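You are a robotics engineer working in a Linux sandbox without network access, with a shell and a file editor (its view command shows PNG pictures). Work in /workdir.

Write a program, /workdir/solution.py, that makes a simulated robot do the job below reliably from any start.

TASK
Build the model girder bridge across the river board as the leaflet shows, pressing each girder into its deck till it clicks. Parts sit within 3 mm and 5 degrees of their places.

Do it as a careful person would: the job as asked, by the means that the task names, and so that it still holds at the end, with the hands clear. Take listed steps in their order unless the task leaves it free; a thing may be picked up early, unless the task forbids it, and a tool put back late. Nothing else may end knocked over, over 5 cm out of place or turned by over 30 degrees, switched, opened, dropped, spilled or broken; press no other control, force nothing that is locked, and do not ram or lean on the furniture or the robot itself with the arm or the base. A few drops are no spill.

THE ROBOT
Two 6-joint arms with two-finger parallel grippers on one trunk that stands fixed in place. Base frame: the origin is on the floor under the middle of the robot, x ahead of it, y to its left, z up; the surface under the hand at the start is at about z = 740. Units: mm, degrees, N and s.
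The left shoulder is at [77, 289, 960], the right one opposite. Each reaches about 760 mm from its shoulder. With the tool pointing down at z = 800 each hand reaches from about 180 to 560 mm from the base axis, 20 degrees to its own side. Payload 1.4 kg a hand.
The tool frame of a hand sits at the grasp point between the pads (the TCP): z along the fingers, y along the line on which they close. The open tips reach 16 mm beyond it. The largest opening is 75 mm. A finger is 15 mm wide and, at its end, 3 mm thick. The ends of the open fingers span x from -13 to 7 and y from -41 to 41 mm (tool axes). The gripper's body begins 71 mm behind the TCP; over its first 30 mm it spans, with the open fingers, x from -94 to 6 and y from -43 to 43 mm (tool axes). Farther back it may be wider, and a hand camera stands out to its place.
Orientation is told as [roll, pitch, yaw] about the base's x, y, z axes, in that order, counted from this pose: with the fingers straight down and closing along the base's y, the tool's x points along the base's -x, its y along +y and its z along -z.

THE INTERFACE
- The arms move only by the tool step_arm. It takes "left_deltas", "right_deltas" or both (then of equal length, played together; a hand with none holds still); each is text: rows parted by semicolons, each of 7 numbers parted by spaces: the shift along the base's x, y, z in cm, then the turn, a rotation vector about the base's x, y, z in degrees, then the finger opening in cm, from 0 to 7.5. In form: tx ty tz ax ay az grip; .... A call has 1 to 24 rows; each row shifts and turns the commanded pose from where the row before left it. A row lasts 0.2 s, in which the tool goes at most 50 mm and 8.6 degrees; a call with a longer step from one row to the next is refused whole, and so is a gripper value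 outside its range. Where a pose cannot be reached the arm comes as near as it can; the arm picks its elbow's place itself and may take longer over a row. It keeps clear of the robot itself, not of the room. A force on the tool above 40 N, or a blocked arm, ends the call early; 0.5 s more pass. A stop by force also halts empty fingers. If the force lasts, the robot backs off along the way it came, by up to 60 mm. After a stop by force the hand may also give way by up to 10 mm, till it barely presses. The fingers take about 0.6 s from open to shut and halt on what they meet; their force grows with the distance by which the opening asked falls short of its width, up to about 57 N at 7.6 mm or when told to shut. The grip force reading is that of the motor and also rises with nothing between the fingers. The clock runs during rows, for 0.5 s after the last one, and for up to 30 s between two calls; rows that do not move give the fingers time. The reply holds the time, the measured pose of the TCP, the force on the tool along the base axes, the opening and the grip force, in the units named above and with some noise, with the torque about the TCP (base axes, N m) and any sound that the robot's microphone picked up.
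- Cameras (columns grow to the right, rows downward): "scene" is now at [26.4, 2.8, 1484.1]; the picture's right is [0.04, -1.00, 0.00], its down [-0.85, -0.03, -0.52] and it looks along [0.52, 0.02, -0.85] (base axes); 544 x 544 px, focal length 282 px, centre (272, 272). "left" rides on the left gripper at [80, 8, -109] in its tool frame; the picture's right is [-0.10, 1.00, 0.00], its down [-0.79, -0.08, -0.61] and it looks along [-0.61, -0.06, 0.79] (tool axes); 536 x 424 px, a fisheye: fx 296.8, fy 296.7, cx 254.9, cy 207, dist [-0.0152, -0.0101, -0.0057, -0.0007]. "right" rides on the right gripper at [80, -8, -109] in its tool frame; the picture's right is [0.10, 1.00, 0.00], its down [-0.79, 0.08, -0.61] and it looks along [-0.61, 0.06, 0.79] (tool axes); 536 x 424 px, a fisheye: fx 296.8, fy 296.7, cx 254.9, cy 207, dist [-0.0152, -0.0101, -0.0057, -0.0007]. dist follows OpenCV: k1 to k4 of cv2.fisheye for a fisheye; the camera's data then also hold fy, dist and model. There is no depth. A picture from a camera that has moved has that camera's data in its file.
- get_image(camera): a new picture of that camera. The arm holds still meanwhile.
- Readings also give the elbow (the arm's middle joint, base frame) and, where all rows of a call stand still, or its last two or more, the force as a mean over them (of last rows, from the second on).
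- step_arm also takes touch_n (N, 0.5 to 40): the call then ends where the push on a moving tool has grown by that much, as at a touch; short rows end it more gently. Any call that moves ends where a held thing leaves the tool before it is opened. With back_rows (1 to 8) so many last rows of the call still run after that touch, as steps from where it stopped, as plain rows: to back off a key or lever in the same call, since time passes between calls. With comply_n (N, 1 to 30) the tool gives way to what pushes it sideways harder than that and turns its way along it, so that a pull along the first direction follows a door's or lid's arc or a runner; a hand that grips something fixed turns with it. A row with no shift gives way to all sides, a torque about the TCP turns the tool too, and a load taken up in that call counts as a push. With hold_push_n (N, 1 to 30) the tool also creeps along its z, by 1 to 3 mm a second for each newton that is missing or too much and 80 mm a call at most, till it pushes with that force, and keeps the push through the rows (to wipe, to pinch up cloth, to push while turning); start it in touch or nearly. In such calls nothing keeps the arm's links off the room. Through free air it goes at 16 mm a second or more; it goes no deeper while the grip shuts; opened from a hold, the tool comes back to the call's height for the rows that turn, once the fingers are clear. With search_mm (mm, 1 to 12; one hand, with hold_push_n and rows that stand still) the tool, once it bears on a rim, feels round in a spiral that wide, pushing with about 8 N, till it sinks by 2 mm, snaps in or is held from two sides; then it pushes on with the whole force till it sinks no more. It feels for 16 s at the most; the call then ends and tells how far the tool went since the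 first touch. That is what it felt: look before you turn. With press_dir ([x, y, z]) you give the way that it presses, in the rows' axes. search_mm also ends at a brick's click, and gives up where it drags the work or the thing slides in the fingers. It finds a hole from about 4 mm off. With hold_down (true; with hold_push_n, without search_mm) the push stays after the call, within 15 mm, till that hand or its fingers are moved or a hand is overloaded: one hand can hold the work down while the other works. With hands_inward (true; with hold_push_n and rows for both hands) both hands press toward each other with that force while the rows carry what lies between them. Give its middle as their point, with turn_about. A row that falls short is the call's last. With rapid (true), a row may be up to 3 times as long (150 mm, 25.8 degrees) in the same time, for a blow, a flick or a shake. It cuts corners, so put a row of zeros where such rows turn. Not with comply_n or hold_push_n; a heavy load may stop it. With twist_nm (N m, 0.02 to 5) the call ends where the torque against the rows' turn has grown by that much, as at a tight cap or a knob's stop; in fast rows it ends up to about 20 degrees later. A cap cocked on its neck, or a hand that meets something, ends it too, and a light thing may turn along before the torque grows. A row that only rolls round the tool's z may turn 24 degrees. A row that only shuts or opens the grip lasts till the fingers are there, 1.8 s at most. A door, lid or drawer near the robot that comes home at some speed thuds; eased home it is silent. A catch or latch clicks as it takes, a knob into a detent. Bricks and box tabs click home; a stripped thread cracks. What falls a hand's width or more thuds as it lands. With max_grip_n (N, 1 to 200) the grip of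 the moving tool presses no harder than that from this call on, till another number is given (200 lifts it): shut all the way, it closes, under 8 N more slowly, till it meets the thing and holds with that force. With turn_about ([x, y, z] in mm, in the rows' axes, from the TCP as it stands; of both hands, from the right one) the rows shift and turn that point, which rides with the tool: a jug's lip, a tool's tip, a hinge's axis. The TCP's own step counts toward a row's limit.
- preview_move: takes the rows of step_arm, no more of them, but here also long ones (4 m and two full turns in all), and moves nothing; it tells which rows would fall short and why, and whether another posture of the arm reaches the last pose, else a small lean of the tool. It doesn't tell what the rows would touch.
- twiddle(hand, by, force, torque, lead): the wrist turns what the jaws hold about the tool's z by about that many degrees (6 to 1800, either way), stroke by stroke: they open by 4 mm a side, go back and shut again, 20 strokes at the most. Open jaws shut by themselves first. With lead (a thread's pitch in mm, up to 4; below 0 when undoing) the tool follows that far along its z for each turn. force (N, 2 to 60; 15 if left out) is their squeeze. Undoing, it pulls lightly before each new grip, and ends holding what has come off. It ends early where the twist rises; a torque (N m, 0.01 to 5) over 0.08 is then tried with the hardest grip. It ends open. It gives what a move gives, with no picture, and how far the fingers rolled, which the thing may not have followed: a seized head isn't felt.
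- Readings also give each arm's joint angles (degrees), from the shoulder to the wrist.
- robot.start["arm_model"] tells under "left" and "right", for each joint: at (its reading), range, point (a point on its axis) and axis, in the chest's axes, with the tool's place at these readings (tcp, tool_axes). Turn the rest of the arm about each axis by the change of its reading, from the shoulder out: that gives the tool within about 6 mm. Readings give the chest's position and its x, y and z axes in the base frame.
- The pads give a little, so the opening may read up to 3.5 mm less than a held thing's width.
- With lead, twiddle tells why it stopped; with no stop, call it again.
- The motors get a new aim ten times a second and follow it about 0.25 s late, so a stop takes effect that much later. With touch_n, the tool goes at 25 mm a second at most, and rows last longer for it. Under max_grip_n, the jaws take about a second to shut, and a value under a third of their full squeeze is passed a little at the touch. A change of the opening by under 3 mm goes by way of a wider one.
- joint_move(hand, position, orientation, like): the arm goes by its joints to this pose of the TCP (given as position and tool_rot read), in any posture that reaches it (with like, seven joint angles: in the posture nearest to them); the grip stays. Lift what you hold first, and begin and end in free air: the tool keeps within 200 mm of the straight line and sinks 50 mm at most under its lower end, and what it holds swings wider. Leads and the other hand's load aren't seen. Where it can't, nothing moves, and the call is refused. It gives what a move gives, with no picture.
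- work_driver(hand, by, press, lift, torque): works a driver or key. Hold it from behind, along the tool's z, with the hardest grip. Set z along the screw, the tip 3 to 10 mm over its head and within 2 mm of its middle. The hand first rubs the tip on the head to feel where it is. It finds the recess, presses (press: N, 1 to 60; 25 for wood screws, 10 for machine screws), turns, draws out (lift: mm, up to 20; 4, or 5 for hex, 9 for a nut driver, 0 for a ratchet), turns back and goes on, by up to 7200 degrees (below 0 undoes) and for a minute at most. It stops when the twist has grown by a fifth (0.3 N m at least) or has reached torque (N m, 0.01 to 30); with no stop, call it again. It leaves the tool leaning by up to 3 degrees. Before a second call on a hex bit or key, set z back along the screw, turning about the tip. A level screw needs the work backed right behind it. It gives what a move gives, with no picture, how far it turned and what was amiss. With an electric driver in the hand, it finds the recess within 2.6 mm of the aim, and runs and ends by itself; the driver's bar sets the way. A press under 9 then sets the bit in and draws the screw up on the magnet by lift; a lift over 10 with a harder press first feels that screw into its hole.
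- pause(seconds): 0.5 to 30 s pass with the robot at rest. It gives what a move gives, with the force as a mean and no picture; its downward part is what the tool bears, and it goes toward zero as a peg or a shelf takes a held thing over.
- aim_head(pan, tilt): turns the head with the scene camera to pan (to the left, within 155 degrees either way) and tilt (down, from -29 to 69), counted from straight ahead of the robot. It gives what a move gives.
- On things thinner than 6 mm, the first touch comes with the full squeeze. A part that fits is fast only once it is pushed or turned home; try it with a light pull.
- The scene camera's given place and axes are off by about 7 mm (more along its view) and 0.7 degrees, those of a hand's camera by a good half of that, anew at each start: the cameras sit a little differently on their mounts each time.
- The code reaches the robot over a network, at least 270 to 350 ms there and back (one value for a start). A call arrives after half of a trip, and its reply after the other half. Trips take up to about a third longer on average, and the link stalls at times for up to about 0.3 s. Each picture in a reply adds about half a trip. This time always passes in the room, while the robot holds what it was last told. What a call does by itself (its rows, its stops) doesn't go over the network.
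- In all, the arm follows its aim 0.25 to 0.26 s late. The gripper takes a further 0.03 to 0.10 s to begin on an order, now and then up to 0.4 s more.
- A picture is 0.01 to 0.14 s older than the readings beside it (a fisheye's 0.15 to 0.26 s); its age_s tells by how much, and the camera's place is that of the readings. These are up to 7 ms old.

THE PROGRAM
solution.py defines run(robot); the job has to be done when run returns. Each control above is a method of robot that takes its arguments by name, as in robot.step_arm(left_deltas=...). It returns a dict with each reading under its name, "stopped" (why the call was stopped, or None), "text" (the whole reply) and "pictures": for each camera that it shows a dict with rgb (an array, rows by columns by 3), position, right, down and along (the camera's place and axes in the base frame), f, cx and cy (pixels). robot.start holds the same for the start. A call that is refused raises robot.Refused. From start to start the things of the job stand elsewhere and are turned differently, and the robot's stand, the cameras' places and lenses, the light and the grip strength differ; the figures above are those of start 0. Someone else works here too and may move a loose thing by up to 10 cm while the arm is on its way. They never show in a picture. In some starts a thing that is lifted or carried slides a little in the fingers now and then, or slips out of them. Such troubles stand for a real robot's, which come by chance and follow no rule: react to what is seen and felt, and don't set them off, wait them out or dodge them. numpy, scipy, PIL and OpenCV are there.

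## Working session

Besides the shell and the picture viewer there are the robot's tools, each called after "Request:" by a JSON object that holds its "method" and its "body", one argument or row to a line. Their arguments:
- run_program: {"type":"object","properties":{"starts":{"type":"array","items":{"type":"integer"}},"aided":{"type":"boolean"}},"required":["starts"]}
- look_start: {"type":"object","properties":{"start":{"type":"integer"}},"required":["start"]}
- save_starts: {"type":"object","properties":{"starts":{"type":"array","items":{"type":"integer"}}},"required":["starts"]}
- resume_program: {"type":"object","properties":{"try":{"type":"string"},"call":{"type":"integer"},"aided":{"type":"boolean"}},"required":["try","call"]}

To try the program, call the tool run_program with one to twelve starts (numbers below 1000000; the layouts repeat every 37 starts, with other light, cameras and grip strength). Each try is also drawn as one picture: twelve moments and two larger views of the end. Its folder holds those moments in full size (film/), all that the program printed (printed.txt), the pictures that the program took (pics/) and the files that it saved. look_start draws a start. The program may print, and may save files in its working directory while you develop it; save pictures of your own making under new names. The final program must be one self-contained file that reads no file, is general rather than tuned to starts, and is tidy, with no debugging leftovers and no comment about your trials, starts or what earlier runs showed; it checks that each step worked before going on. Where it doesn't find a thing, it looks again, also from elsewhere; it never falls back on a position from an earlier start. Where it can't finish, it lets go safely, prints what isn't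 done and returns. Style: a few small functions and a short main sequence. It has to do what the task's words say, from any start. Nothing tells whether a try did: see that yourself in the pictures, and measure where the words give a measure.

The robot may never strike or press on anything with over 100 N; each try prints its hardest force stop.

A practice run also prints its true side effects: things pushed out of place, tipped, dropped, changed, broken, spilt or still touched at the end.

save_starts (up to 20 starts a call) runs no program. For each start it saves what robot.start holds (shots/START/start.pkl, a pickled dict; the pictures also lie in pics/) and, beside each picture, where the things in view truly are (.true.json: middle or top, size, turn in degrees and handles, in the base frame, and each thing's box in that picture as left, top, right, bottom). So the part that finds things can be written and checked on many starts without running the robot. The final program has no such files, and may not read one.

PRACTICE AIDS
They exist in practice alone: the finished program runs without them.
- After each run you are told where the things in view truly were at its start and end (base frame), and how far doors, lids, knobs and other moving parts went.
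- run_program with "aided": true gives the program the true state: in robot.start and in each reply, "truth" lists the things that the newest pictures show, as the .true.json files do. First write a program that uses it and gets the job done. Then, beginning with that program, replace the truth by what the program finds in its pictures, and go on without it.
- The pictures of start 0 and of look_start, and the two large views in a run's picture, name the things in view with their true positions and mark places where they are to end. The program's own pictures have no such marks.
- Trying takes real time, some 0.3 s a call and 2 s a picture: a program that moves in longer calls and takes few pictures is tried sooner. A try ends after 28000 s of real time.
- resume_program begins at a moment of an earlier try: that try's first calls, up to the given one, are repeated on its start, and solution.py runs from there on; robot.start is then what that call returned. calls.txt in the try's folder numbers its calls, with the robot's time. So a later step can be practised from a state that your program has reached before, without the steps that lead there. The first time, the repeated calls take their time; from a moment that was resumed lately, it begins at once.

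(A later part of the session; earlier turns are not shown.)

```bash
cd /workdir; ls; wc -l src/*.py; cat build.sh
```

```text
build.sh
crop.py
dev
pics
runs
shots
solution.py
src
start0
v
   85 src/10_geometry.py
  216 src/20_shapes.py
  132 src/30_pictures.py
  139 src/40_filter.py
  242 src/50_arms.py
  110 src/60_site.py
  162 src/65_seeing.py
   44 src/70_plan.py
  215 src/80_skills.py
   46 src/85_boards.py
   72 src/87_mishaps.py
   88 src/90_job.py
 1551 total
#!/bin/bash
# ./build.sh         -> final solution.py ; ./build.sh dev [extra.py] -> with hooks
cd /workdir
python - "$@" <<'PY'
import sys,glob
src='\n\n'.join(open(f).read().rstrip('\n')+'\n' for f in sorted(glob.glob('src/*.py')))
open('dev/core.py','w').write(src)
if len(sys.argv)>1:
    src+='\n\n'+open('dev/hooks.py').read()
    for f in sys.argv[2:]: src+='\n\n'+open(f).read()
open('solution.py','w').write(src)
PY
```

```bash
cd /workdir; cat src/10_geometry.py src/20_shapes.py src/30_pictures.py
```

```text
"""Builds the model girder bridge.

One filter holds the places of all parts and the errors of both arms and all cameras; every picture refines it by
matching the edges of the parts' known shapes. Lengths are in mm, angles in degrees. The frame of a part has x across
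the bridge, y along it and z up from the middle of its foot.
"""
import itertools
from contextlib import suppress
from functools import lru_cache

import cv2
import numpy as np
from numpy.linalg import inv, norm
from scipy.linalg import block_diag
from scipy.ndimage import gaussian_filter1d
from scipy.spatial import ConvexHull
from scipy.spatial.transform import Rotation

TABLE = 740.
SIGNS = (-1, 1)
DOWN = np.diag([-1., 1, -1])
RANDOM = np.random.default_rng(0)


class Trouble(Exception):
    """A step did not work."""


# ---------------------------------------------------------------- geometry

def spin(axes, angles):
    return Rotation.from_euler(axes, angles, degrees=True).as_matrix()


def pose(shift=(0, 0, 0), turn=np.eye(3)):
    """A pose as a 4 x 4 matrix, or a stack of them."""
    result = np.zeros(np.broadcast_shapes(np.shape(shift)[:-1], turn.shape[:-2]) + (4, 4))
    result[..., :3, :3], result[..., :3, 3], result[..., 3, 3] = turn, shift, 1
    return result


def flat(x, y, z, yaw=0):
    return pose((x, y, z), spin('z', yaw))


def raised(place, height):
    return pose((0, 0, height)) @ place


def carry(place, points):
    return np.asarray(points, float) @ place[:3, :3].T + place[:3, 3]


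def unit(vectors):
    return vectors / (norm(vectors, axis=-1, keepdims=True) + 1e-12)


def yaw_of(place):
    return np.degrees(np.arctan2(place[1, 0], place[0, 0]))


def twist(change):
    return pose(change[:3], Rotation.from_rotvec(change[3:], degrees=True).as_matrix())


def gap(start, end):
    """The shift and the rotation vector, in the outer axes, that lead from one pose to the other."""
    turn = Rotation.from_matrix(end[:3, :3] @ start[:3, :3].T).as_rotvec(degrees=True)
    return np.r_[end[:3, 3] - start[:3, 3], turn]


def backed(tool, way):
    return tool @ pose((0, 0, -way))


def grid(*values):
    return np.array(list(itertools.product(*values)), float)


def adjoint(place):
    """Turns a small motion in a frame's own axes into one about the outer origin."""
    turn = place[:3, :3]
    return np.block([[turn, np.radians(np.cross(place[:3, 3], turn.T)).T], [np.zeros((3, 3)), turn]])


# ---------------------------------------------------------------- shapes

# Per material, measured against the table top: log red/green, log blue/green, log brightness and log texture,
# first their means and then their spreads.
MATERIALS = {
    'other': (0, 0, -.3, -3.5, .4, .4, .9, 1.2),
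    'table': (0, 0, -.05, -5.5, .02, .03, .3, .6),
    'wood': (.15, -.23, -.03, -5.3, .045, .08, .3, .8),
    'grass': (-.17, -.56, -.48, -4, .04, .08, .3, .5),
    'water': (-.26, .07, -.55, -5.1, .06, .06, .35, .6),
    'sand': (.09, -.13, -.08, -4.5, .04, .07, .3, .5),
    'timber': (.21, -.31, -.5, -3.7, .08, .12, .4, .7),
    'stone': (.13, -.21, -.32, -3.5, .035, .06, .35, .55),
    'grey': (.02, .02, -.21, -4.6, .025, .035, .25, .9),
    'track': (.09, -.06, -.75, -2.1, .06, .08, .4, .5),
    'brass': (.12, -.12, -.35, -2.1, .05, .08, .4, .4),
    'hole': (.1, -.05, -1, -2.3, .25, .15, .6, .7),
    'red': (.92, -.21, -.7, -3.3, .18, .11, .4, .9),
    'black': (.03, .03, -1.1, -3.8, .12, .12, .45, .8),
}
PAINT = {name: number for number, name in enumerate(MATERIALS)}
COLOURS = np.array(list(MATERIALS.values()), np.float32)

# Cross sections of a finger in the tool frame: z, x of its back, y of its inner and of its outer face.
FINGER = np.array([(16, -5.1, 0, 1.1), (10, -12.1, 0, 2.6), (-12, -29.2, .4, 6.5), (-25, -40.4, 1.1, 11.9),
                   (-50, -52, 2.2, 22.2), (-70, -52, 2.6, 23)])


class Solid:
    """A convex piece of a body."""

    def __init__(self, corners, side, top=None):
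        self.corners = corners = np.array(corners, float)
        hull = ConvexHull(corners)
        self.planes = hull.equations[np.unique(hull.equations.round(4) + 0., axis=0, return_index=True)[1]]
        touch = np.abs(corners @ self.planes[:, :3].T + self.planes[:, 3]) < 1e-3
        self.edges = [corners[[i, j]] for i, j in itertools.combinations(hull.vertices, 2)
                      if (touch[i] & touch[j]).sum() > 1]
        self.paint = np.where(self.planes[:, 2] > .99, PAINT[top or side], PAINT[side])
        self.triangles = corners[hull.simplices]
        self.low, self.high = corners.min(0), corners.max(0)
        self.middle, self.radius = (self.low + self.high) / 2, norm(self.high - self.low) / 2


def prism(outline, low, high, *paints):
    return Solid([(x, y, z) for x, y in outline for z in (low, high)], *paints)


def block(x, y, width, length, low, high, *paints):
    return prism([(x + i * width / 2, y + j * length / 2) for i in SIGNS for j in SIGNS], low, high, *paints)


def bar(start, end, width):
    side = unit(np.subtract(end, start)) @ [[0, 1], [-1, 0]] * width / 2
    return [start + side, start - side, end + side, end - side]


def ring(x, y, radius):
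    return [(x + radius * np.cos(a), y + radius * np.sin(a)) for a in np.radians(np.arange(0, 360, 45))]


def peg(x, y, z, height=9):
    levels = (3, 0), (3, height - 3), (1.6, height)
    return Solid([(*point, z + rise) for radius, rise in levels for point in ring(x, y, radius)], 'timber')


def masonry(length, width, height):
    return [block(0, 0, length - 1.4, width - 2, 0, height - 3, 'stone'), block(0, 0, length, width, height - 3, height, 'grey')]


def river_shape():
    def strip(xs, sign, inner, outer, paint):
        shore = [(x, sign * y - 5.2 * np.sin(x / 20.2) * (y < 230)) for x in xs for y in (inner, outer)]
        return prism(shore, 19.99, 20.01, paint)

    cuts = np.linspace(-75, 75, 11)
    bands = (140.2, 152.5, 'sand'), (152.5, 230, 'grass')
    return ([block(0, 0, 150, 460, 1.4, 20, 'timber', 'water')]
            + [strip(xs, sign, *band) for xs in zip(cuts, cuts[1:]) for sign in SIGNS for band in bands]
            + [peg(22 * i, 182.6 * j, 20, 10) for i in SIGNS for j in (-1, 0, 1)])


def abutment_shape():
    return masonry(76, 40, 56) + [block(0, 11.5, 74.2, 15, 56, 66, 'stone'), peg(0, -6.5, 56)]


def footing_shape():
    points = [prism([(37.3 * i, 20), (37.3 * i, -20), (58 * i, 0)], 0, 17, 'stone') for i in SIGNS]
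    return masonry(76, 42, 20) + points + [peg(22 * i, 0, 20) for i in SIGNS]


def pier_shape():
    return masonry(68, 34, 36) + [peg(0, 8.7 * i, 36) for i in SIGNS]


def deck_shape():
    return ([block(0, 0, 58, 183, 0, 10, 'grey'), block(0, 0, 30.2, 178, 10, 12, 'track')]
            + [block(23.5 * i, 55 * j, 5.8, 14.8, 9.99, 10.01, 'hole') for i in SIGNS for j in SIGNS]
            + [block(8.7 * i, 0, 1.4, 182, 12, 15, 'brass') for i in SIGNS])


def girder_shape():
    def strut(foot, head):
        return Solid([(x, y, z) for y, z in bar((foot, 10.8), (head, 67.4), 4.4) for x in (-2, 2)], 'red')

    struts = (78.3, 52.5), (26, 51.7), (26.3, .3)
    return ([block(0, 0, 5, 170, 8, 14, 'red'), block(0, 0, 5, 107.4, 62, 73, 'red')]
            + [block(0, 55 * i, 5, 14, 0, 8, 'red') for i in SIGNS]
            + [block(0, 42 * i, 2.7, 2.7, 73, 80, 'red') for i in SIGNS]
            + [strut(foot * i, head * i) for foot, head in struts for i in SIGNS])


def bracing_shape():
    return ([block(23.65 * i, 0, 10.7, 100, 0, 8, 'red') for i in SIGNS]
            + [prism(ring(23.6 * i, 42 * j, 2.3), 7.99, 8.01, 'hole') for i in SIGNS for j in SIGNS]
            + [block(0, y, 36.6, 5.8, 1, 7, 'red') for y in (-47.1, 0, 47.1)]
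            + [prism(bar((-18.3 * i, 1.8 * j), (18.3 * i, 45.5 * j), 3), 4, 5.5, 'red') for i in SIGNS for j in SIGNS])


def rack_shape():
    rails = [block(x + 5 * i, 0, 3, 80, 6, 20.5, 'wood') for x in (-75, -25, 25, 75) for i in SIGNS]
    return [block(0, 0, 199, 189, 0, 6, 'wood')] + rails


@lru_cache
def hand_shape(opening):
    """A hand in the tool frame: ten pieces of fingers, then the body and the camera."""
    def corners(sign, z, back, inner, outer):
        outline = (6.5, inner), (6.5, outer), (back, inner), ((back + 6.5) / 2, .75 * outer + .25 * inner)
        return [(x, sign * (opening / 2 + y), z) for x, y in outline]

    return ([Solid(corners(sign, *a) + corners(sign, *b), 'black')
             for a, b in zip(FINGER, FINGER[1:]) for sign in SIGNS]
            + [block(x, 0, 36, 94, -105, -68, 'black') for x in (-80, -44, -8)]
            + [block(-44, 0, 80, 94, -200, -105, 'black'), block(33, 0, 60, 24, -130, -100, 'black'),
               block(82, 0, 38, 48, -130, -92, 'black')])


def link_shapes():
    """The forearm and the wrist, roughly, in the frames of their joints."""
    cube = grid(SIGNS, SIGNS, SIGNS) * 40
    return [Solid(np.vstack([cube, cube + (245, 0, 60)]), 'other')], [block(35, 0, 140, 70, -40, 80, 'black')]


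def edge_points(solids, spacing):
    """Points along all edges, and the step from each to the next."""
    points, steps = [], []
    for start, end in (edge for solid in solids for edge in solid.edges):
        count = int(norm(end - start) / spacing + .3)
        points += [start + (end - start) * (i + .5) / count for i in range(count)]
        steps += [(end - start) / max(count, 1)] * count
    return np.array(points), np.array(steps)


def face_points(solids, count=400):
    """Random points on the outer faces: place, normal times area, and material."""
    corners = np.concatenate([solid.triangles for solid in solids])
    areas = np.cross(corners[:, 1] - corners[:, 0], corners[:, 2] - corners[:, 0]) / 2
    owners = np.repeat(solids, [len(solid.triangles) for solid in solids])
    chosen = RANDOM.choice(len(corners), count, p=norm(areas, axis=1) / norm(areas, axis=1).sum())
    points = (RANDOM.dirichlet((1, 1, 1), count)[:, None] @ corners[chosen])[:, 0]
    faces = [(solid.planes @ np.r_[point, 1]).argmax() for solid, point in zip(owners[chosen], points)]
    normals = np.array([solid.planes[face, :3] for solid, face in zip(owners[chosen], faces)])
    paint = np.array([solid.paint[face] for solid, face in zip(owners[chosen], faces)])
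    outside = np.c_[points + .005 * normals, np.ones(count)].T
    free = np.min([(solid.planes @ outside).max(0) for solid in solids], 0) > 0
    return points[free], normals[free] * norm(areas, axis=1).sum() / count, paint[free]


def distance(points, solids):
    """How far points lie outside the solids, up to 30 mm."""
    result = np.full(points.shape[:-1], 30.)
    low, high = np.min([solid.low for solid in solids], 0), np.max([solid.high for solid in solids], 0)
    near = ((points > low - 30) & (points < high + 30)).all(-1)
    if near.any():
        points = np.c_[points[near], np.ones(near.sum())].T
        result[near] = np.min([(solid.planes @ points).max(0) for solid in solids if solid.high[2] - solid.low[2] > .1], 0)
    return np.minimum(result, 30)


def hand_skin():
    """Points all over the shut hand, with fingers as thick at the back as in front, and how each moves as it opens."""
    sections = np.vstack([FINGER, (FINGER[2:] + FINGER[1:-1]) / 2])
    finger = np.array([(x, y, z) for z, back, inner, outer in sections
                       for x in np.linspace(back, 6.5, 2 - int(back / 13)) for y in (inner, max(outer, 3))])
    rest = hand_shape(0)[10:]
    rest = np.unique(np.vstack([edge_points(rest, 22)[0]] + [solid.corners for solid in rest]), axis=0)
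    jaws = np.repeat([.5, -.5, 0], [len(finger), len(finger), len(rest)])
    return np.vstack([finger, finger * (1, -1, 1), rest]), np.outer(jaws, (0, 1, 0))


HAND_SKIN, HAND_JAWS = hand_skin()


def cast(eye, rays, bodies):
    """Where rays first meet the bodies: distance, material and the face's normal."""
    depth, paint, normal = np.full(len(rays), 1e9), np.zeros(len(rays), int), np.zeros((len(rays), 3))
    for body in bodies:
        place = body.pose()
        origin, ways = carry(inv(place), eye), rays @ place[:3, :3]
        for solid in body.solids:
            toward = solid.middle - origin
            outside = toward @ toward - solid.radius ** 2
            near = np.flatnonzero(ways @ toward > (np.sqrt(outside) if outside > 0 else -1e9))
            if len(near):
                rate = ways[near] @ solid.planes[:, :3].T + 1e-12
                reach = -(solid.planes @ np.r_[origin, 1]) / rate
                entries = np.where(rate < 0, reach, -1e9)
                entry, face = entries.max(1), entries.argmax(1)
                hit = (entry > 0) & (entry < np.where(rate > 0, reach, 1e9).min(1)) & (entry < depth[near])
                near, face = near[hit], face[hit]
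                depth[near], paint[near] = entry[hit], solid.paint[face]
                normal[near] = solid.planes[face, :3] @ place[:3, :3].T
    return depth, paint, normal


# ---------------------------------------------------------------- pictures

def camera_pose(picture):
    axes = np.array([picture['right'], picture['down'], picture['along']]).T
    return pose(picture['position'], Rotation.from_matrix(axes).as_matrix())


def sample(image, pixels):
    pixels = pixels.astype(np.float32)
    return cv2.remap(image, pixels[..., 0], pixels[..., 1], cv2.INTER_LINEAR, borderMode=cv2.BORDER_REPLICATE)


def likeness(colours, paint):
    """From 0 to 1: how well colours suit a material."""
    model = COLOURS[paint]
    return (1 + (((colours[..., :3] - model[..., :3]) / model[..., 4:7]) ** 2).sum(-1) / 6) ** -2.5


class View:
    """A picture with its lens, the place of its camera and its colours as measured against the table top."""

    def __init__(self, picture, camera, covers=()):
        self.lens, self.camera, self.place = picture, camera, camera.pose()
        self.centre = np.array([picture['cx'], picture['cy']])
        self.focal = np.array([picture['f'], picture.get('fy', picture['f'])])
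        self.bend = [*picture['dist'][::-1], 1] if 'dist' in picture else None
        self.rgb = cv2.GaussianBlur(picture['rgb'].astype(np.float32), (0, 0), .6)
        self.hidden = self.blind_spots(covers)
        logs, bright = np.log(self.rgb + 3), np.log(self.rgb.mean(2) + 3)
        grain = cv2.GaussianBlur(np.abs(bright - cv2.medianBlur(bright, 5)), (0, 0), 2.5)
        self.colours = np.dstack([logs[..., 0] - logs[..., 1], logs[..., 2] - logs[..., 1], bright, np.log(grain + 1e-3)])
        camera.tint = self.table_tint() if camera.tint is None else camera.tint
        self.colours -= np.float32([*camera.tint, np.percentile(bright[~self.hidden], 70), 0])

    def cover(self, mask, corners):
        """Marks the pixels of a convex shape whose corners are given in the camera's axes."""
        if corners[:, 2].min() > 0:
            cv2.fillConvexPoly(mask, cv2.convexHull(self.pixels(corners).round().astype(np.int32)), 1)

    def blind_spots(self, covers):
        """The pixels outside the lens's circle or behind the given solids of the camera's own hand."""
        hidden = np.zeros(self.rgb.shape[:2], np.uint8)
        hidden[[0, -1]] = hidden[:, [0, -1]] = 1
        hidden[cv2.blur(self.rgb.max(2), (3, 3)) < 6] = 1
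        for solid in covers:
            self.cover(hidden, carry(inv(self.camera.local), solid.corners))
        if self.bend:
            hidden[int(self.pixels(carry(inv(self.camera.local), (6.5, 0, -52)))[1]):] = 1
        return cv2.dilate(hidden, np.ones((7, 7), np.uint8)) > 0

    def table_tint(self):
        """The commonest colour where the picture shows the table top."""
        rows, columns = np.nonzero(~self.hidden & (self.colours[..., 2] > 4.2) & (self.colours[..., 2] < 5.5))
        x, y, _ = self.ground(np.c_[columns, rows], TABLE).T
        tints = cv2.blur(self.colours, (3, 3))[rows, columns, :2][(x > 330) & (x < 750) & (np.abs(y) < 650)]
        counts, reds, blues = np.histogram2d(*tints.T, bins=80, range=[(-.2, .3), (-.35, .2)])
        red, blue = np.unravel_index(cv2.GaussianBlur(counts, (0, 0), 2).argmax(), counts.shape)
        return np.median(tints[norm(tints - (reds[red], blues[blue]), axis=1) < .04], axis=0)

    def pixels(self, points):
        """Projects points given in the camera's axes."""
        radius = np.hypot(points[..., :1], points[..., 1:2]) + 1e-9
        if self.bend:
            angle = np.arctan2(radius, points[..., 2:])
            scale = angle * np.polyval(self.bend, np.minimum(angle, 1.3) ** 2) / radius
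        else:
            scale = 1 / np.maximum(points[..., 2:], 1e-3)
        return self.centre + self.focal * scale * points[..., :2]

    def project(self, points):
        return self.pixels(carry(inv(self.place), points))

    def rays(self, pixels):
        offset = (pixels - self.centre) / self.focal
        angle = radius = norm(offset, axis=-1, keepdims=True) + 1e-9
        for _ in range(8):
            angle = radius / np.polyval(self.bend, np.minimum(angle, 1.3) ** 2) if self.bend else np.arctan(radius)
        return np.concatenate([offset * np.sin(angle) / radius, np.cos(angle)], -1) @ self.place[:3, :3].T

    def ground(self, pixels, height):
        rays = self.rays(pixels)
        return self.place[:3, 3] + rays * (height - self.place[2, 3]) / np.minimum(rays[:, 2:], -1e-3)

    def index(self, pixels):
        column, row = np.moveaxis(np.clip(pixels + .5, 0, np.array(self.hidden.shape[::-1]) - 1).astype(int), -1, 0)
        return row, column

    def odds(self, bodies):
        """Per pixel and material: the odds of that material against any. The bodies' own pixels tell nothing."""
        deviation = (((self.colours[:, :, None] - COLOURS[:, :4]) / COLOURS[:, 4:]) ** 2).sum(-1)
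        density = (1 + deviation / 6) ** -5 / COLOURS[:, 4:].prod(-1)
        blank = self.hidden.astype(np.uint8)
        for body in [body for body in bodies if body.parent is not self.camera.parent]:
            for solid in body.solids:
                self.cover(blank, carry(inv(self.place) @ body.pose(), solid.corners))
        return np.where(blank[..., None], .6, density / density.mean(-1, keepdims=True)).astype(np.float32)

    def outline(self, body, bodies):
        """The visible points of a body where two materials meet, with their normals in the picture and the materials."""
        place = body.pose()
        points = carry(place, body.points)
        pixels = self.project(points)
        along = self.project(points + .1 * body.steps @ place[:3, :3].T) - pixels
        thinned = np.arange(len(points)) * .618 % 1 < norm(along, axis=1) * 10 / 3
        keep = thinned & ~self.hidden[self.index(pixels)]
        points, pixels, normals = points[keep], pixels[keep], unit(along[keep]) @ [[0, 1], [-1, 0]]
        eye = self.place[:3, 3]
        depth, paint, _ = cast(eye, self.rays(np.vstack([pixels - .03 * normals, pixels + .03 * normals])), bodies)
        paint = paint.reshape(2, -1).T
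        keep = (np.abs(depth.reshape(2, -1).min(0) - norm(points - eye, axis=1)) < .6) & (paint[:, 0] != paint[:, 1])
        return points[keep], normals[keep], paint[keep]

    def edges(self, points, normals, paint, reach):
        """Along each normal, in half pixels: where edges lie, and how well each suits the expected materials."""
        offsets = np.arange(-reach - 3, reach + 3.1, .5)
        lines = self.project(points)[:, None] + offsets[:, None] * normals[:, None]
        aside = (normals @ [[0, 1.5], [-1.5, 0]])[:, None]
        left, middle, right = (sample(self.rgb, lines + i * aside) for i in (-1, 0, 1))
        mean = (left + middle + right) / 3
        across, along = (np.sqrt(g.mean(-1) ** 2 + 3 * ((g - g.mean(-1, keepdims=True)) ** 2).sum(-1))
                         for g in (np.gradient(mean, .5, axis=1), (right - left) / 3))
        before, after = np.roll(across, 1, 1), np.roll(across, -1, 1)
        peak = (across > before) & (across >= after) & ~self.hidden[self.index(lines)]
        offsets = offsets + peak * .25 * (after - before) / np.maximum(2 * across - before - after, 1e-6)
        sharp = across ** 2 / (across ** 2 + 2 * along ** 2 + (.02 * (mean.mean(-1) + 12)) ** 2)
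        colours = (sample(self.colours, lines + .7 * aside) + sample(self.colours, lines - .7 * aside)) / 2
        suits = [np.where(side > 0, likeness(colours, side), 1) for side in (paint[:, :1], paint[:, 1:])]
        proper, swapped = (np.prod([np.maximum(np.roll(suit, 3 * i, 1), np.roll(suit, 5 * i, 1))
                                    for suit, i in zip(suits, order)], axis=0) for order in ((1, -1), (-1, 1)))
        return offsets[:, 6:-6], (peak * sharp * proper / np.sqrt(proper + swapped + 1e-9))[:, 6:-6]
```

```bash
cd /workdir; cat src/40_filter.py src/50_arms.py
```

```text
# ---------------------------------------------------------------- the filter

class Frame:
    """A pose that rides on a parent frame and is known to within some spread."""

    def __init__(self, world, parent, local, spread):
        self.world, self.parent, self.local = world, parent, local
        self.slot = np.arange(len(spread)) + len(world.cov)
        world.cov = block_diag(world.cov, np.diag(np.square(spread)))
        world.frames.append(self)

    def pose(self):
        return self.parent.pose() @ self.local if self.parent else self.local

    def motions(self):
        """How the frame moves with each of its own unknowns."""
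        return adjoint(self.pose())

    def jacobian(self):
        result = self.parent.jacobian() if self.parent else np.zeros((6, len(self.world.cov)))
        result[:, self.slot] += self.motions()
        return result

    def correct(self, change):
        self.local = self.local @ twist(change)

    def loosen(self, spread):
        self.world.cov[self.slot, self.slot] += np.square(spread)

    def attach(self, parent, spread, local=None):
        """Puts the frame on another parent: where it is, or at the given place."""
        if local is None:
            local = inv(parent.pose()) @ self.pose() if parent else self.pose()
        self.parent, self.local = parent, local
        self.world.cov[self.slot] = self.world.cov[:, self.slot] = 0
        self.loosen(spread)


class Camera(Frame):
    tint = None


class Body(Frame):
    """A thing with a shape. It counts in pictures and in plans once it is known."""

    def __init__(self, world, name, solids, parent=None):
        super().__init__(world, parent, np.eye(4), np.zeros(6))
        self.name, self.solids, self.known = name, solids, parent is not None
        self.points, self.steps = edge_points(solids, 2.5)


def rough_fit(slopes, strength, reach, prior):
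    """A random search, from coarse to fine, for the change that brings most outline points onto edges."""
    some = RANDOM.permutation(len(slopes))[:300]
    _, gains, ways = np.linalg.svd(slopes[some], full_matrices=False)
    ways, gains = ways[:9], gains[:9] / np.sqrt(len(some))
    slopes, prior = slopes[some] @ ways.T, ways @ prior
    mean, cov = np.zeros(len(ways)), np.diag(np.minimum(1, reach / 3 / (gains + 1e-9)) ** 2)
    for blur in np.geomspace(max(reach / 5, 1.2), 1.2, 6):
        tries = np.vstack([mean, RANDOM.multivariate_normal(mean, cov, 1200, method='cholesky')])
        reward = np.log(.15 + 5 * blur * gaussian_filter1d(strength[some], 2 * blur, axis=1, mode='constant'))
        at = np.clip(2 * (tries @ slopes.T + reach) + .5, 0, strength.shape[1] - 1).astype(int)
        score = .3 * reward[np.arange(len(some)), at].sum(1) - .5 * ((tries - prior) ** 2).sum(1)
        best = tries[np.argsort(-score)[:40]]
        mean, cov = best[:10].mean(0), 1.2 * np.cov(best.T) + .05 * cov
    return mean @ ways


def fine_fit(slopes, offsets, strength, reach, prior, change, fuzz):
    """Draws each outline point to the edges near it. Gives the change, its covariance and each point's support."""
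    for window in np.geomspace(min(reach / 2, 3), max(reach / 8, .6), 6):
        pull = strength * np.exp(-.5 * ((offsets - (slopes @ change)[:, None]) / window) ** 2)
        total = pull.sum(1) + 1e-12
        support = total / (total + .15)
        weighted = slopes.T * support / (4 * window ** 2 + fuzz ** 2)
        cov = inv(np.eye(len(prior)) + weighted @ slopes)
        change = cov @ (prior + weighted @ ((pull * offsets).sum(1) / total))
    return change, cov, support


class World:
    """All frames, and the joint covariance of their errors."""

    def __init__(self):
        self.frames, self.cov = [], np.zeros((0, 0))

    def bodies(self):
        return [frame for frame in self.frames if isinstance(frame, Body) and frame.known]

    def state(self):
        return self.cov.copy(), [(frame.parent, frame.local) for frame in self.frames]

    def restore(self, state):
        self.cov = state[0].copy()
        for frame, (parent, local) in zip(self.frames, state[1]):
            frame.parent, frame.local = parent, local

    def linearise(self, view, bodies):
        """The outline points of the bodies, and how they move across their edges with each unknown."""
        view.place, own, rows = view.camera.pose(), view.camera.jacobian(), []
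        scene = list(dict.fromkeys(self.bodies() + bodies))
        for body in bodies:
            points, normals, paint = view.outline(body, scene)
            pixels = view.project(points)
            slope = np.stack([((view.project(points + step) - pixels) * normals).sum(1) * 10 for step in .1 * np.eye(3)], 1)
            slopes = np.hstack([slope, np.radians(np.cross(points, slope))]) @ (body.jacobian() - own)
            rows.append((points, normals, paint, slopes, .25 * norm(slope, axis=1)))
        return [np.concatenate(column) for column in zip(*rows)]

    def match(self, view, bodies, least=.4):
        """Refines the filter by the bodies' edges in a view, if a large enough share of them fits.

        Gives the number of fitting points beyond that share.
        """
        before = self.state()
        values, vectors = np.linalg.eigh(self.cov)
        root = (vectors * np.sqrt(np.abs(values)))[:, values > 1e-7]
        prior, reach = np.zeros(root.shape[1]), None
        for _ in range(5):
            points, normals, paint, slopes, fuzz = self.linearise(view, bodies)
            if len(points) < 15:
                self.support = np.zeros(15)
                break
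            slopes = slopes @ root
            reach = reach or int(np.clip(2.5 * np.percentile(norm(slopes, axis=1), 80), 4, 60))
            offsets, strength = view.edges(points, normals, paint, reach)
            change = rough_fit(slopes, strength, reach, prior) if reach > 5 else np.zeros(len(prior))
            change, cov, self.support = fine_fit(slopes, offsets, strength, reach, prior, change, fuzz)
            for frame in self.frames:
                frame.correct(root[frame.slot] @ change)
            prior, self.cov = prior - change, root @ cov @ root.T
            if reach == 2:
                break
            reach = max(2, (reach + 2) // 3)
        merit = (self.support - least).sum()
        if merit <= 0:
            self.restore(before)
        view.place = view.camera.pose()
        return merit
# ---------------------------------------------------------------- the arms

AXES = 'zyyyzx'
LINKS = (0, 0, 0), (20, 0, 0), (0, 0, 264), (245, 0, 60), (74, 0, 0), (0, 0, 0)
FLANGE = pose((166.3, 0, -44), spin('y', 90))
LIMITS = np.array([(-140, -80, -58, -83, -83, -113), (140, 110, 83, 83, 83, 113)])
STIFFNESS = np.array([5, 7, 7, .26, .27, .2]) * 1000
WOBBLE = np.array([.15, .2, .2, .35, .35, .35])


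@lru_cache(64)
def chain(*joints):
    """The frames of the joints and of the tool, counted from the arm's foot."""
    frames = [np.eye(4)]
    for axis, link, angle in zip(AXES, LINKS, joints):
        frames.append(frames[-1] @ pose(link, spin(axis, angle)))
    return frames[1:] + [frames[-1] @ FLANGE]


def solve(tools):
    """The joint angles for tool poses counted from the arm's foot. Out of reach, the elbow is straight."""
    row_x, row_y, row_z, _ = np.moveaxis(tools @ inv(FLANGE), (-2, -1), (0, 1))
    pan = np.arctan2(row_y[3], row_x[3])
    ahead, aside = np.cos(pan) * row_x + np.sin(pan) * row_y, np.cos(pan) * row_y - np.sin(pan) * row_x
    pitch = np.arctan2(-row_z[0], ahead[0])
    out, up = ahead[3] - 20 - 74 * np.cos(pitch), row_z[3] + 74 * np.sin(pitch)
    upper, fore = 264, np.hypot(245, 60)
    bend = np.arccos(np.clip((out ** 2 + up ** 2 - upper ** 2 - fore ** 2) / (2 * upper * fore), -1, 1))
    shoulder = np.arctan2(out, up) - np.arctan2(fore * np.sin(bend), upper + fore * np.cos(bend))
    elbow = bend - np.arctan2(245, 60)
    wrist = pitch - shoulder - elbow, np.arcsin(np.clip(aside[0], -1, 1)), np.arctan2(-aside[2], aside[1])
    return np.degrees(np.stack([pan, shoulder, elbow, *wrist], -1))


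def stride(start, end, pace):
    """How many rows it takes from one pose to the other, at so many mm a row."""
    return (norm(gap(start, end).reshape(2, 3), axis=1) / (pace, 7.6)).max()


def clearance(points, bodies):
    """How far each set of points keeps from the table and from the bodies, up to 30 mm."""
    result = np.minimum(points[..., 2] - TABLE, 30)
    for body in bodies:
        result = np.minimum(result, distance(carry(inv(body.pose()), points), body.solids))
    return result.min(-1)


def load_points(tools, points):
    return points @ tools[:, :3, :3].mT + tools[:, None, :3, 3]


def hand_points(tools, opening):
    """Points all over the hand, for each of the tool poses."""
    return load_points(tools, HAND_SKIN + HAND_JAWS * np.reshape(opening, (-1, 1, 1)))


def hand_room(tools, opening, bodies):
    """The clearance of the hand in each pose. Girders could pass between its points, so theirs are tried as well."""
    girders = np.vstack([np.zeros(3)] + [carry(body.pose(), body.points[::11]) for body in bodies if body.name == 'girder'])
    inside = distance((girders - tools[:, None, :3, 3]) @ tools[:, :3, :3], hand_shape(0)[10:]).min(1)
    return np.minimum(inside, clearance(hand_points(tools, opening), bodies))


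class Arm(Frame):
    """The true pose of a hand: the joint readings plus the errors of the arm's mount and of its joints."""

    def __init__(self, world, robot, name, side):
        self.robot, self.name, self.side = robot, name, side
        self.foot = pose((60, 300 * side, 960))
        mount = Frame(world, None, self.foot, (4, 4, 4, 1.2, 1.2, 1.2))
        super().__init__(world, mount, np.zeros(18), np.r_[[2] * 6, WOBBLE, [.6] * 6])
        self.hand = Body(world, 'hand', hand_shape(75), self)
        self.links = [Body(world, 'link', solids, self) for solids in link_shapes()]
        self.joints = self.held = self.other = None
        self.read(robot.start)
        self.rest, self.opening = self.joints, 75
        self.bracket = inv(self.foot @ chain(*self.joints)[-1]) @ camera_pose(robot.start['pictures'][name])
        self.camera = Camera(world, self, self.bracket, (3, 3, 4, .4, .4, .4))

    @staticmethod
    def blend(joints):
        """How the unknowns add up to each joint's error: a fixed part, a wandering one and one that goes with the roll."""
        roll = np.radians(joints[5])
        return np.hstack([np.eye(6), np.eye(6), np.kron([np.sin(roll), np.cos(roll)], np.eye(6)[:, 3:])])

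    def frames(self):
        return self.parent.pose() @ chain(*self.joints + self.blend(self.joints) @ self.local)

    def pose(self):
        return self.frames()[-1]

    def screws(self):
        return np.array([adjoint(frame)[:, 3 + 'xyz'.index(axis)] for frame, axis in zip(self.frames(), AXES)]).T

    def motions(self):
        return self.screws() @ self.blend(self.joints)

    def correct(self, change):
        self.local = self.local + change

    def note(self, reading):
        """Takes in a read tool pose. The farther the joints have gone, the less of their wandering is known."""
        joints = solve(inv(self.foot) @ reading)
        if self.joints is not None:
            travel = np.abs(joints - self.joints)
            kept, slot, cov = np.exp(-(travel + travel.mean()) / 20), self.slot[6:12], self.world.cov
            self.local = self.local * np.r_[np.ones(6), kept, np.ones(6)]
            cov[slot] *= kept[:, None]
            cov[:, slot] *= kept
            cov[slot, slot] += (1 - kept ** 2) * WOBBLE ** 2
        self.joints = joints

    def read(self, reply):
        self.note(pose(reply[self.name + '_position'], spin('xyz', reply[self.name + '_tool_rot']) @ DOWN))
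        self.width, self.force = reply[self.name + '_grip_width'], np.array(reply[self.name + '_ft_force'])
        self.hand.solids, frames = hand_shape(round(self.width)), chain(*self.joints)
        for link, frame in zip(self.links, frames[2:]):
            link.local = inv(frames[-1]) @ frame

    def joints_for(self, tools):
        """The joint readings at which the tool truly has these poses."""
        joints = solve(inv(self.parent.pose()) @ tools)
        roll = np.radians(joints[..., 5:])
        fixed, wandering, sine, cosine = np.split(self.local, (6, 12, 15))
        return joints - fixed - wandering - np.sin(roll) * np.r_[0, 0, 0, sine] - np.cos(roll) * np.r_[0, 0, 0, cosine]

    def margin(self, tools):
        joints = self.joints_for(tools)
        return np.minimum(joints - LIMITS[0], LIMITS[1] - joints).min(-1)

    def rows(self, tools):
        rows = [np.r_[gap(a, b), self.opening] / (10, 10, 10, 1, 1, 1, 10) for a, b in zip(tools, tools[1:])]
        return {self.name + '_deltas': ';'.join(' '.join(f'{value:.4f}' for value in row) for row in rows)}

    def play(self, way, **options):
        """Sends the command along a list of joint angles."""
        tools = [chain(*self.rest)[-1]]
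        for start, end in zip([self.rest, *way], [*way, way[-1]]):
            count = int(stride(tools[-1], chain(*end)[-1], 45)) + 1
            tools += [chain(*joints)[-1] for joints in np.linspace(start, end, count + 1)[1:]]
        self.rest = way[-1]
        for first in range(0, len(tools) - 1, 24):
            reply = self.robot.step_arm(**self.rows(tools[first:first + 25]), **options)
            self.world.read(reply)
            if reply['stopped'] or 'out of reach' in reply['text']:
                self.rest = self.joints
                raise Trouble(f'the {self.name} arm was {reply["stopped"] or "sent out of reach"}')

    def way(self, goal, count, arch=(0, 0, 0)):
        """Joint angles that ease from the present command to the goal, in an arch that keeps off the robot's body."""
        phase = np.pi * np.arange(count + 1)[:, None] / count
        joints = self.rest + (goal - self.rest) * (1 - np.cos(phase)) / 2
        tools = pose(np.sin(phase) * arch) @ np.array([chain(*each)[-1] for each in joints])
        tools[:, 0, 3] = np.maximum(tools[:, 0, 3], min(*tools[[0, -1], 0, 3], 340))
        return np.clip(solve(tools[1:]), *LIMITS)

    def go(self, goal, arch=(0, 0, 0), pace=40):
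        goal = np.clip(goal, *LIMITS)
        tools = [chain(*joints)[-1] for joints in self.way(goal, 20, arch)]
        self.play(self.way(goal, int(21 * max(stride(a, b, pace) for a, b in zip(tools, tools[1:]))) + 1, arch))

    def reach(self, tool):
        """A short move that allows for the lag that the arm now has behind its command."""
        self.go(self.joints_for(tool) + self.rest - self.joints, pace=20)

    def relax(self):
        """Takes the command back to where the arm is, so that it presses no more."""
        self.go(self.joints, pace=20)

    def move(self, tool, within=2):
        """A short move through free air, repeated against sag and friction till the fingertips are there."""
        for _ in range(4):
            self.reach(tool)
            if norm(self.force) * np.cos(np.radians(self.joints[2] - 14)) > 16:
                raise Trouble(f'the {self.name} hand bears on something')
            miss = gap(self.pose(), tool)
            if norm(miss[:3]) + .7 * norm(miss[3:]) < within:
                break
        self.rest = self.joints

    def slide(self, tool):
        """A straight move through free air."""
        start, change = self.pose(), gap(self.pose(), tool)
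        count = int(norm(change[:3]) / 12) + 1
        tools = [pose(start[:3, 3] + change[:3] * share, twist(change * share)[:3, :3] @ start[:3, :3])
                 for share in np.arange(1, count + 1) / count]
        self.play(np.clip(self.joints_for(np.array(tools)) + self.rest - self.joints, *LIMITS))
        self.rest = self.joints

    def obstacles(self):
        return self.world.obstacles() + [body for body in self.world.bodies() if body.parent is self.other]

    def lack(self, way):
        """By how much the hand and its load come nearer to things along a way than they should."""
        others, share, errors = self.obstacles(), np.linspace(0, 1, len(way)), self.blend(way[-1]) @ self.local
        load = carry(self.held.local, self.held.points[::3]) if self.held else np.zeros((1, 3))
        tools = self.parent.pose() @ np.array([chain(*joints + errors)[-1] for joints in way])
        rooms = np.minimum(hand_room(tools, max(self.width, self.opening), others), clearance(load_points(tools, load), others))
        wanted = np.minimum(22, np.minimum(rooms[0] + 80 * share, rooms[-1] + 80 - 80 * share))
        return (wanted - rooms).max()

    def passes(self, way):
        """Asks the robot whether it could follow a way."""
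        tools = [chain(*joints)[-1] for joints in [self.rest, *way]]
        return 'fall short' not in self.robot.preview_move(**self.rows(tools))['text']

    def arches(self, goal, lowest):
        """The arches toward a goal, the best first: the small ones that clear everything, then those that nearly do."""
        arches = grid((0, -50, -120, 60), (0, 90 * self.side), (0, 30, 60, 100, 150, 210))
        narrow = []
        for arch in arches[np.argsort(norm(arches, axis=1))] + (0, 0, lowest):
            narrow.append((self.lack(self.way(goal, 32, arch)), *arch))
            if narrow[-1][0] < 4:
                yield narrow.pop()[1:]
        yield from (arch for lack, *arch in sorted(narrow) if lack < 25)

    def swing(self, *tools):
        """A long move to the first of the poses to which there is a clear way."""
        for tool in tools:
            goal = np.clip(self.joints_for(tool), *LIMITS)
            for arch in itertools.islice(self.arches(goal, min(norm(gap(self.pose(), tool)[:3]) / 6, 40)), 6):
                if self.passes(self.way(goal, 24, arch)):
                    self.go(goal, arch)
                    self.rest = self.joints
                    return
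        raise Trouble(f'the {self.name} arm finds no way')

    def grip(self, opening, force=200):
        self.opening = min(opening, 75)
        self.play([self.rest] * 4, max_grip_n=force)

    def grips(self, part, grasp):
        width = part.kind.widths[grasp]
        return max(width - 5, 1) < self.width < width + 3

    def holds(self):
        return bool(self.held) and self.grips(self.held, self.held.grasp)

    def strain(self, point, force):
        """How far the joints give way under a force that the hand exerts at a point."""
        screws = self.screws()
        return (np.degrees(screws[:3].T) + np.cross(screws[3:].T, point)) @ force / STIFFNESS
```

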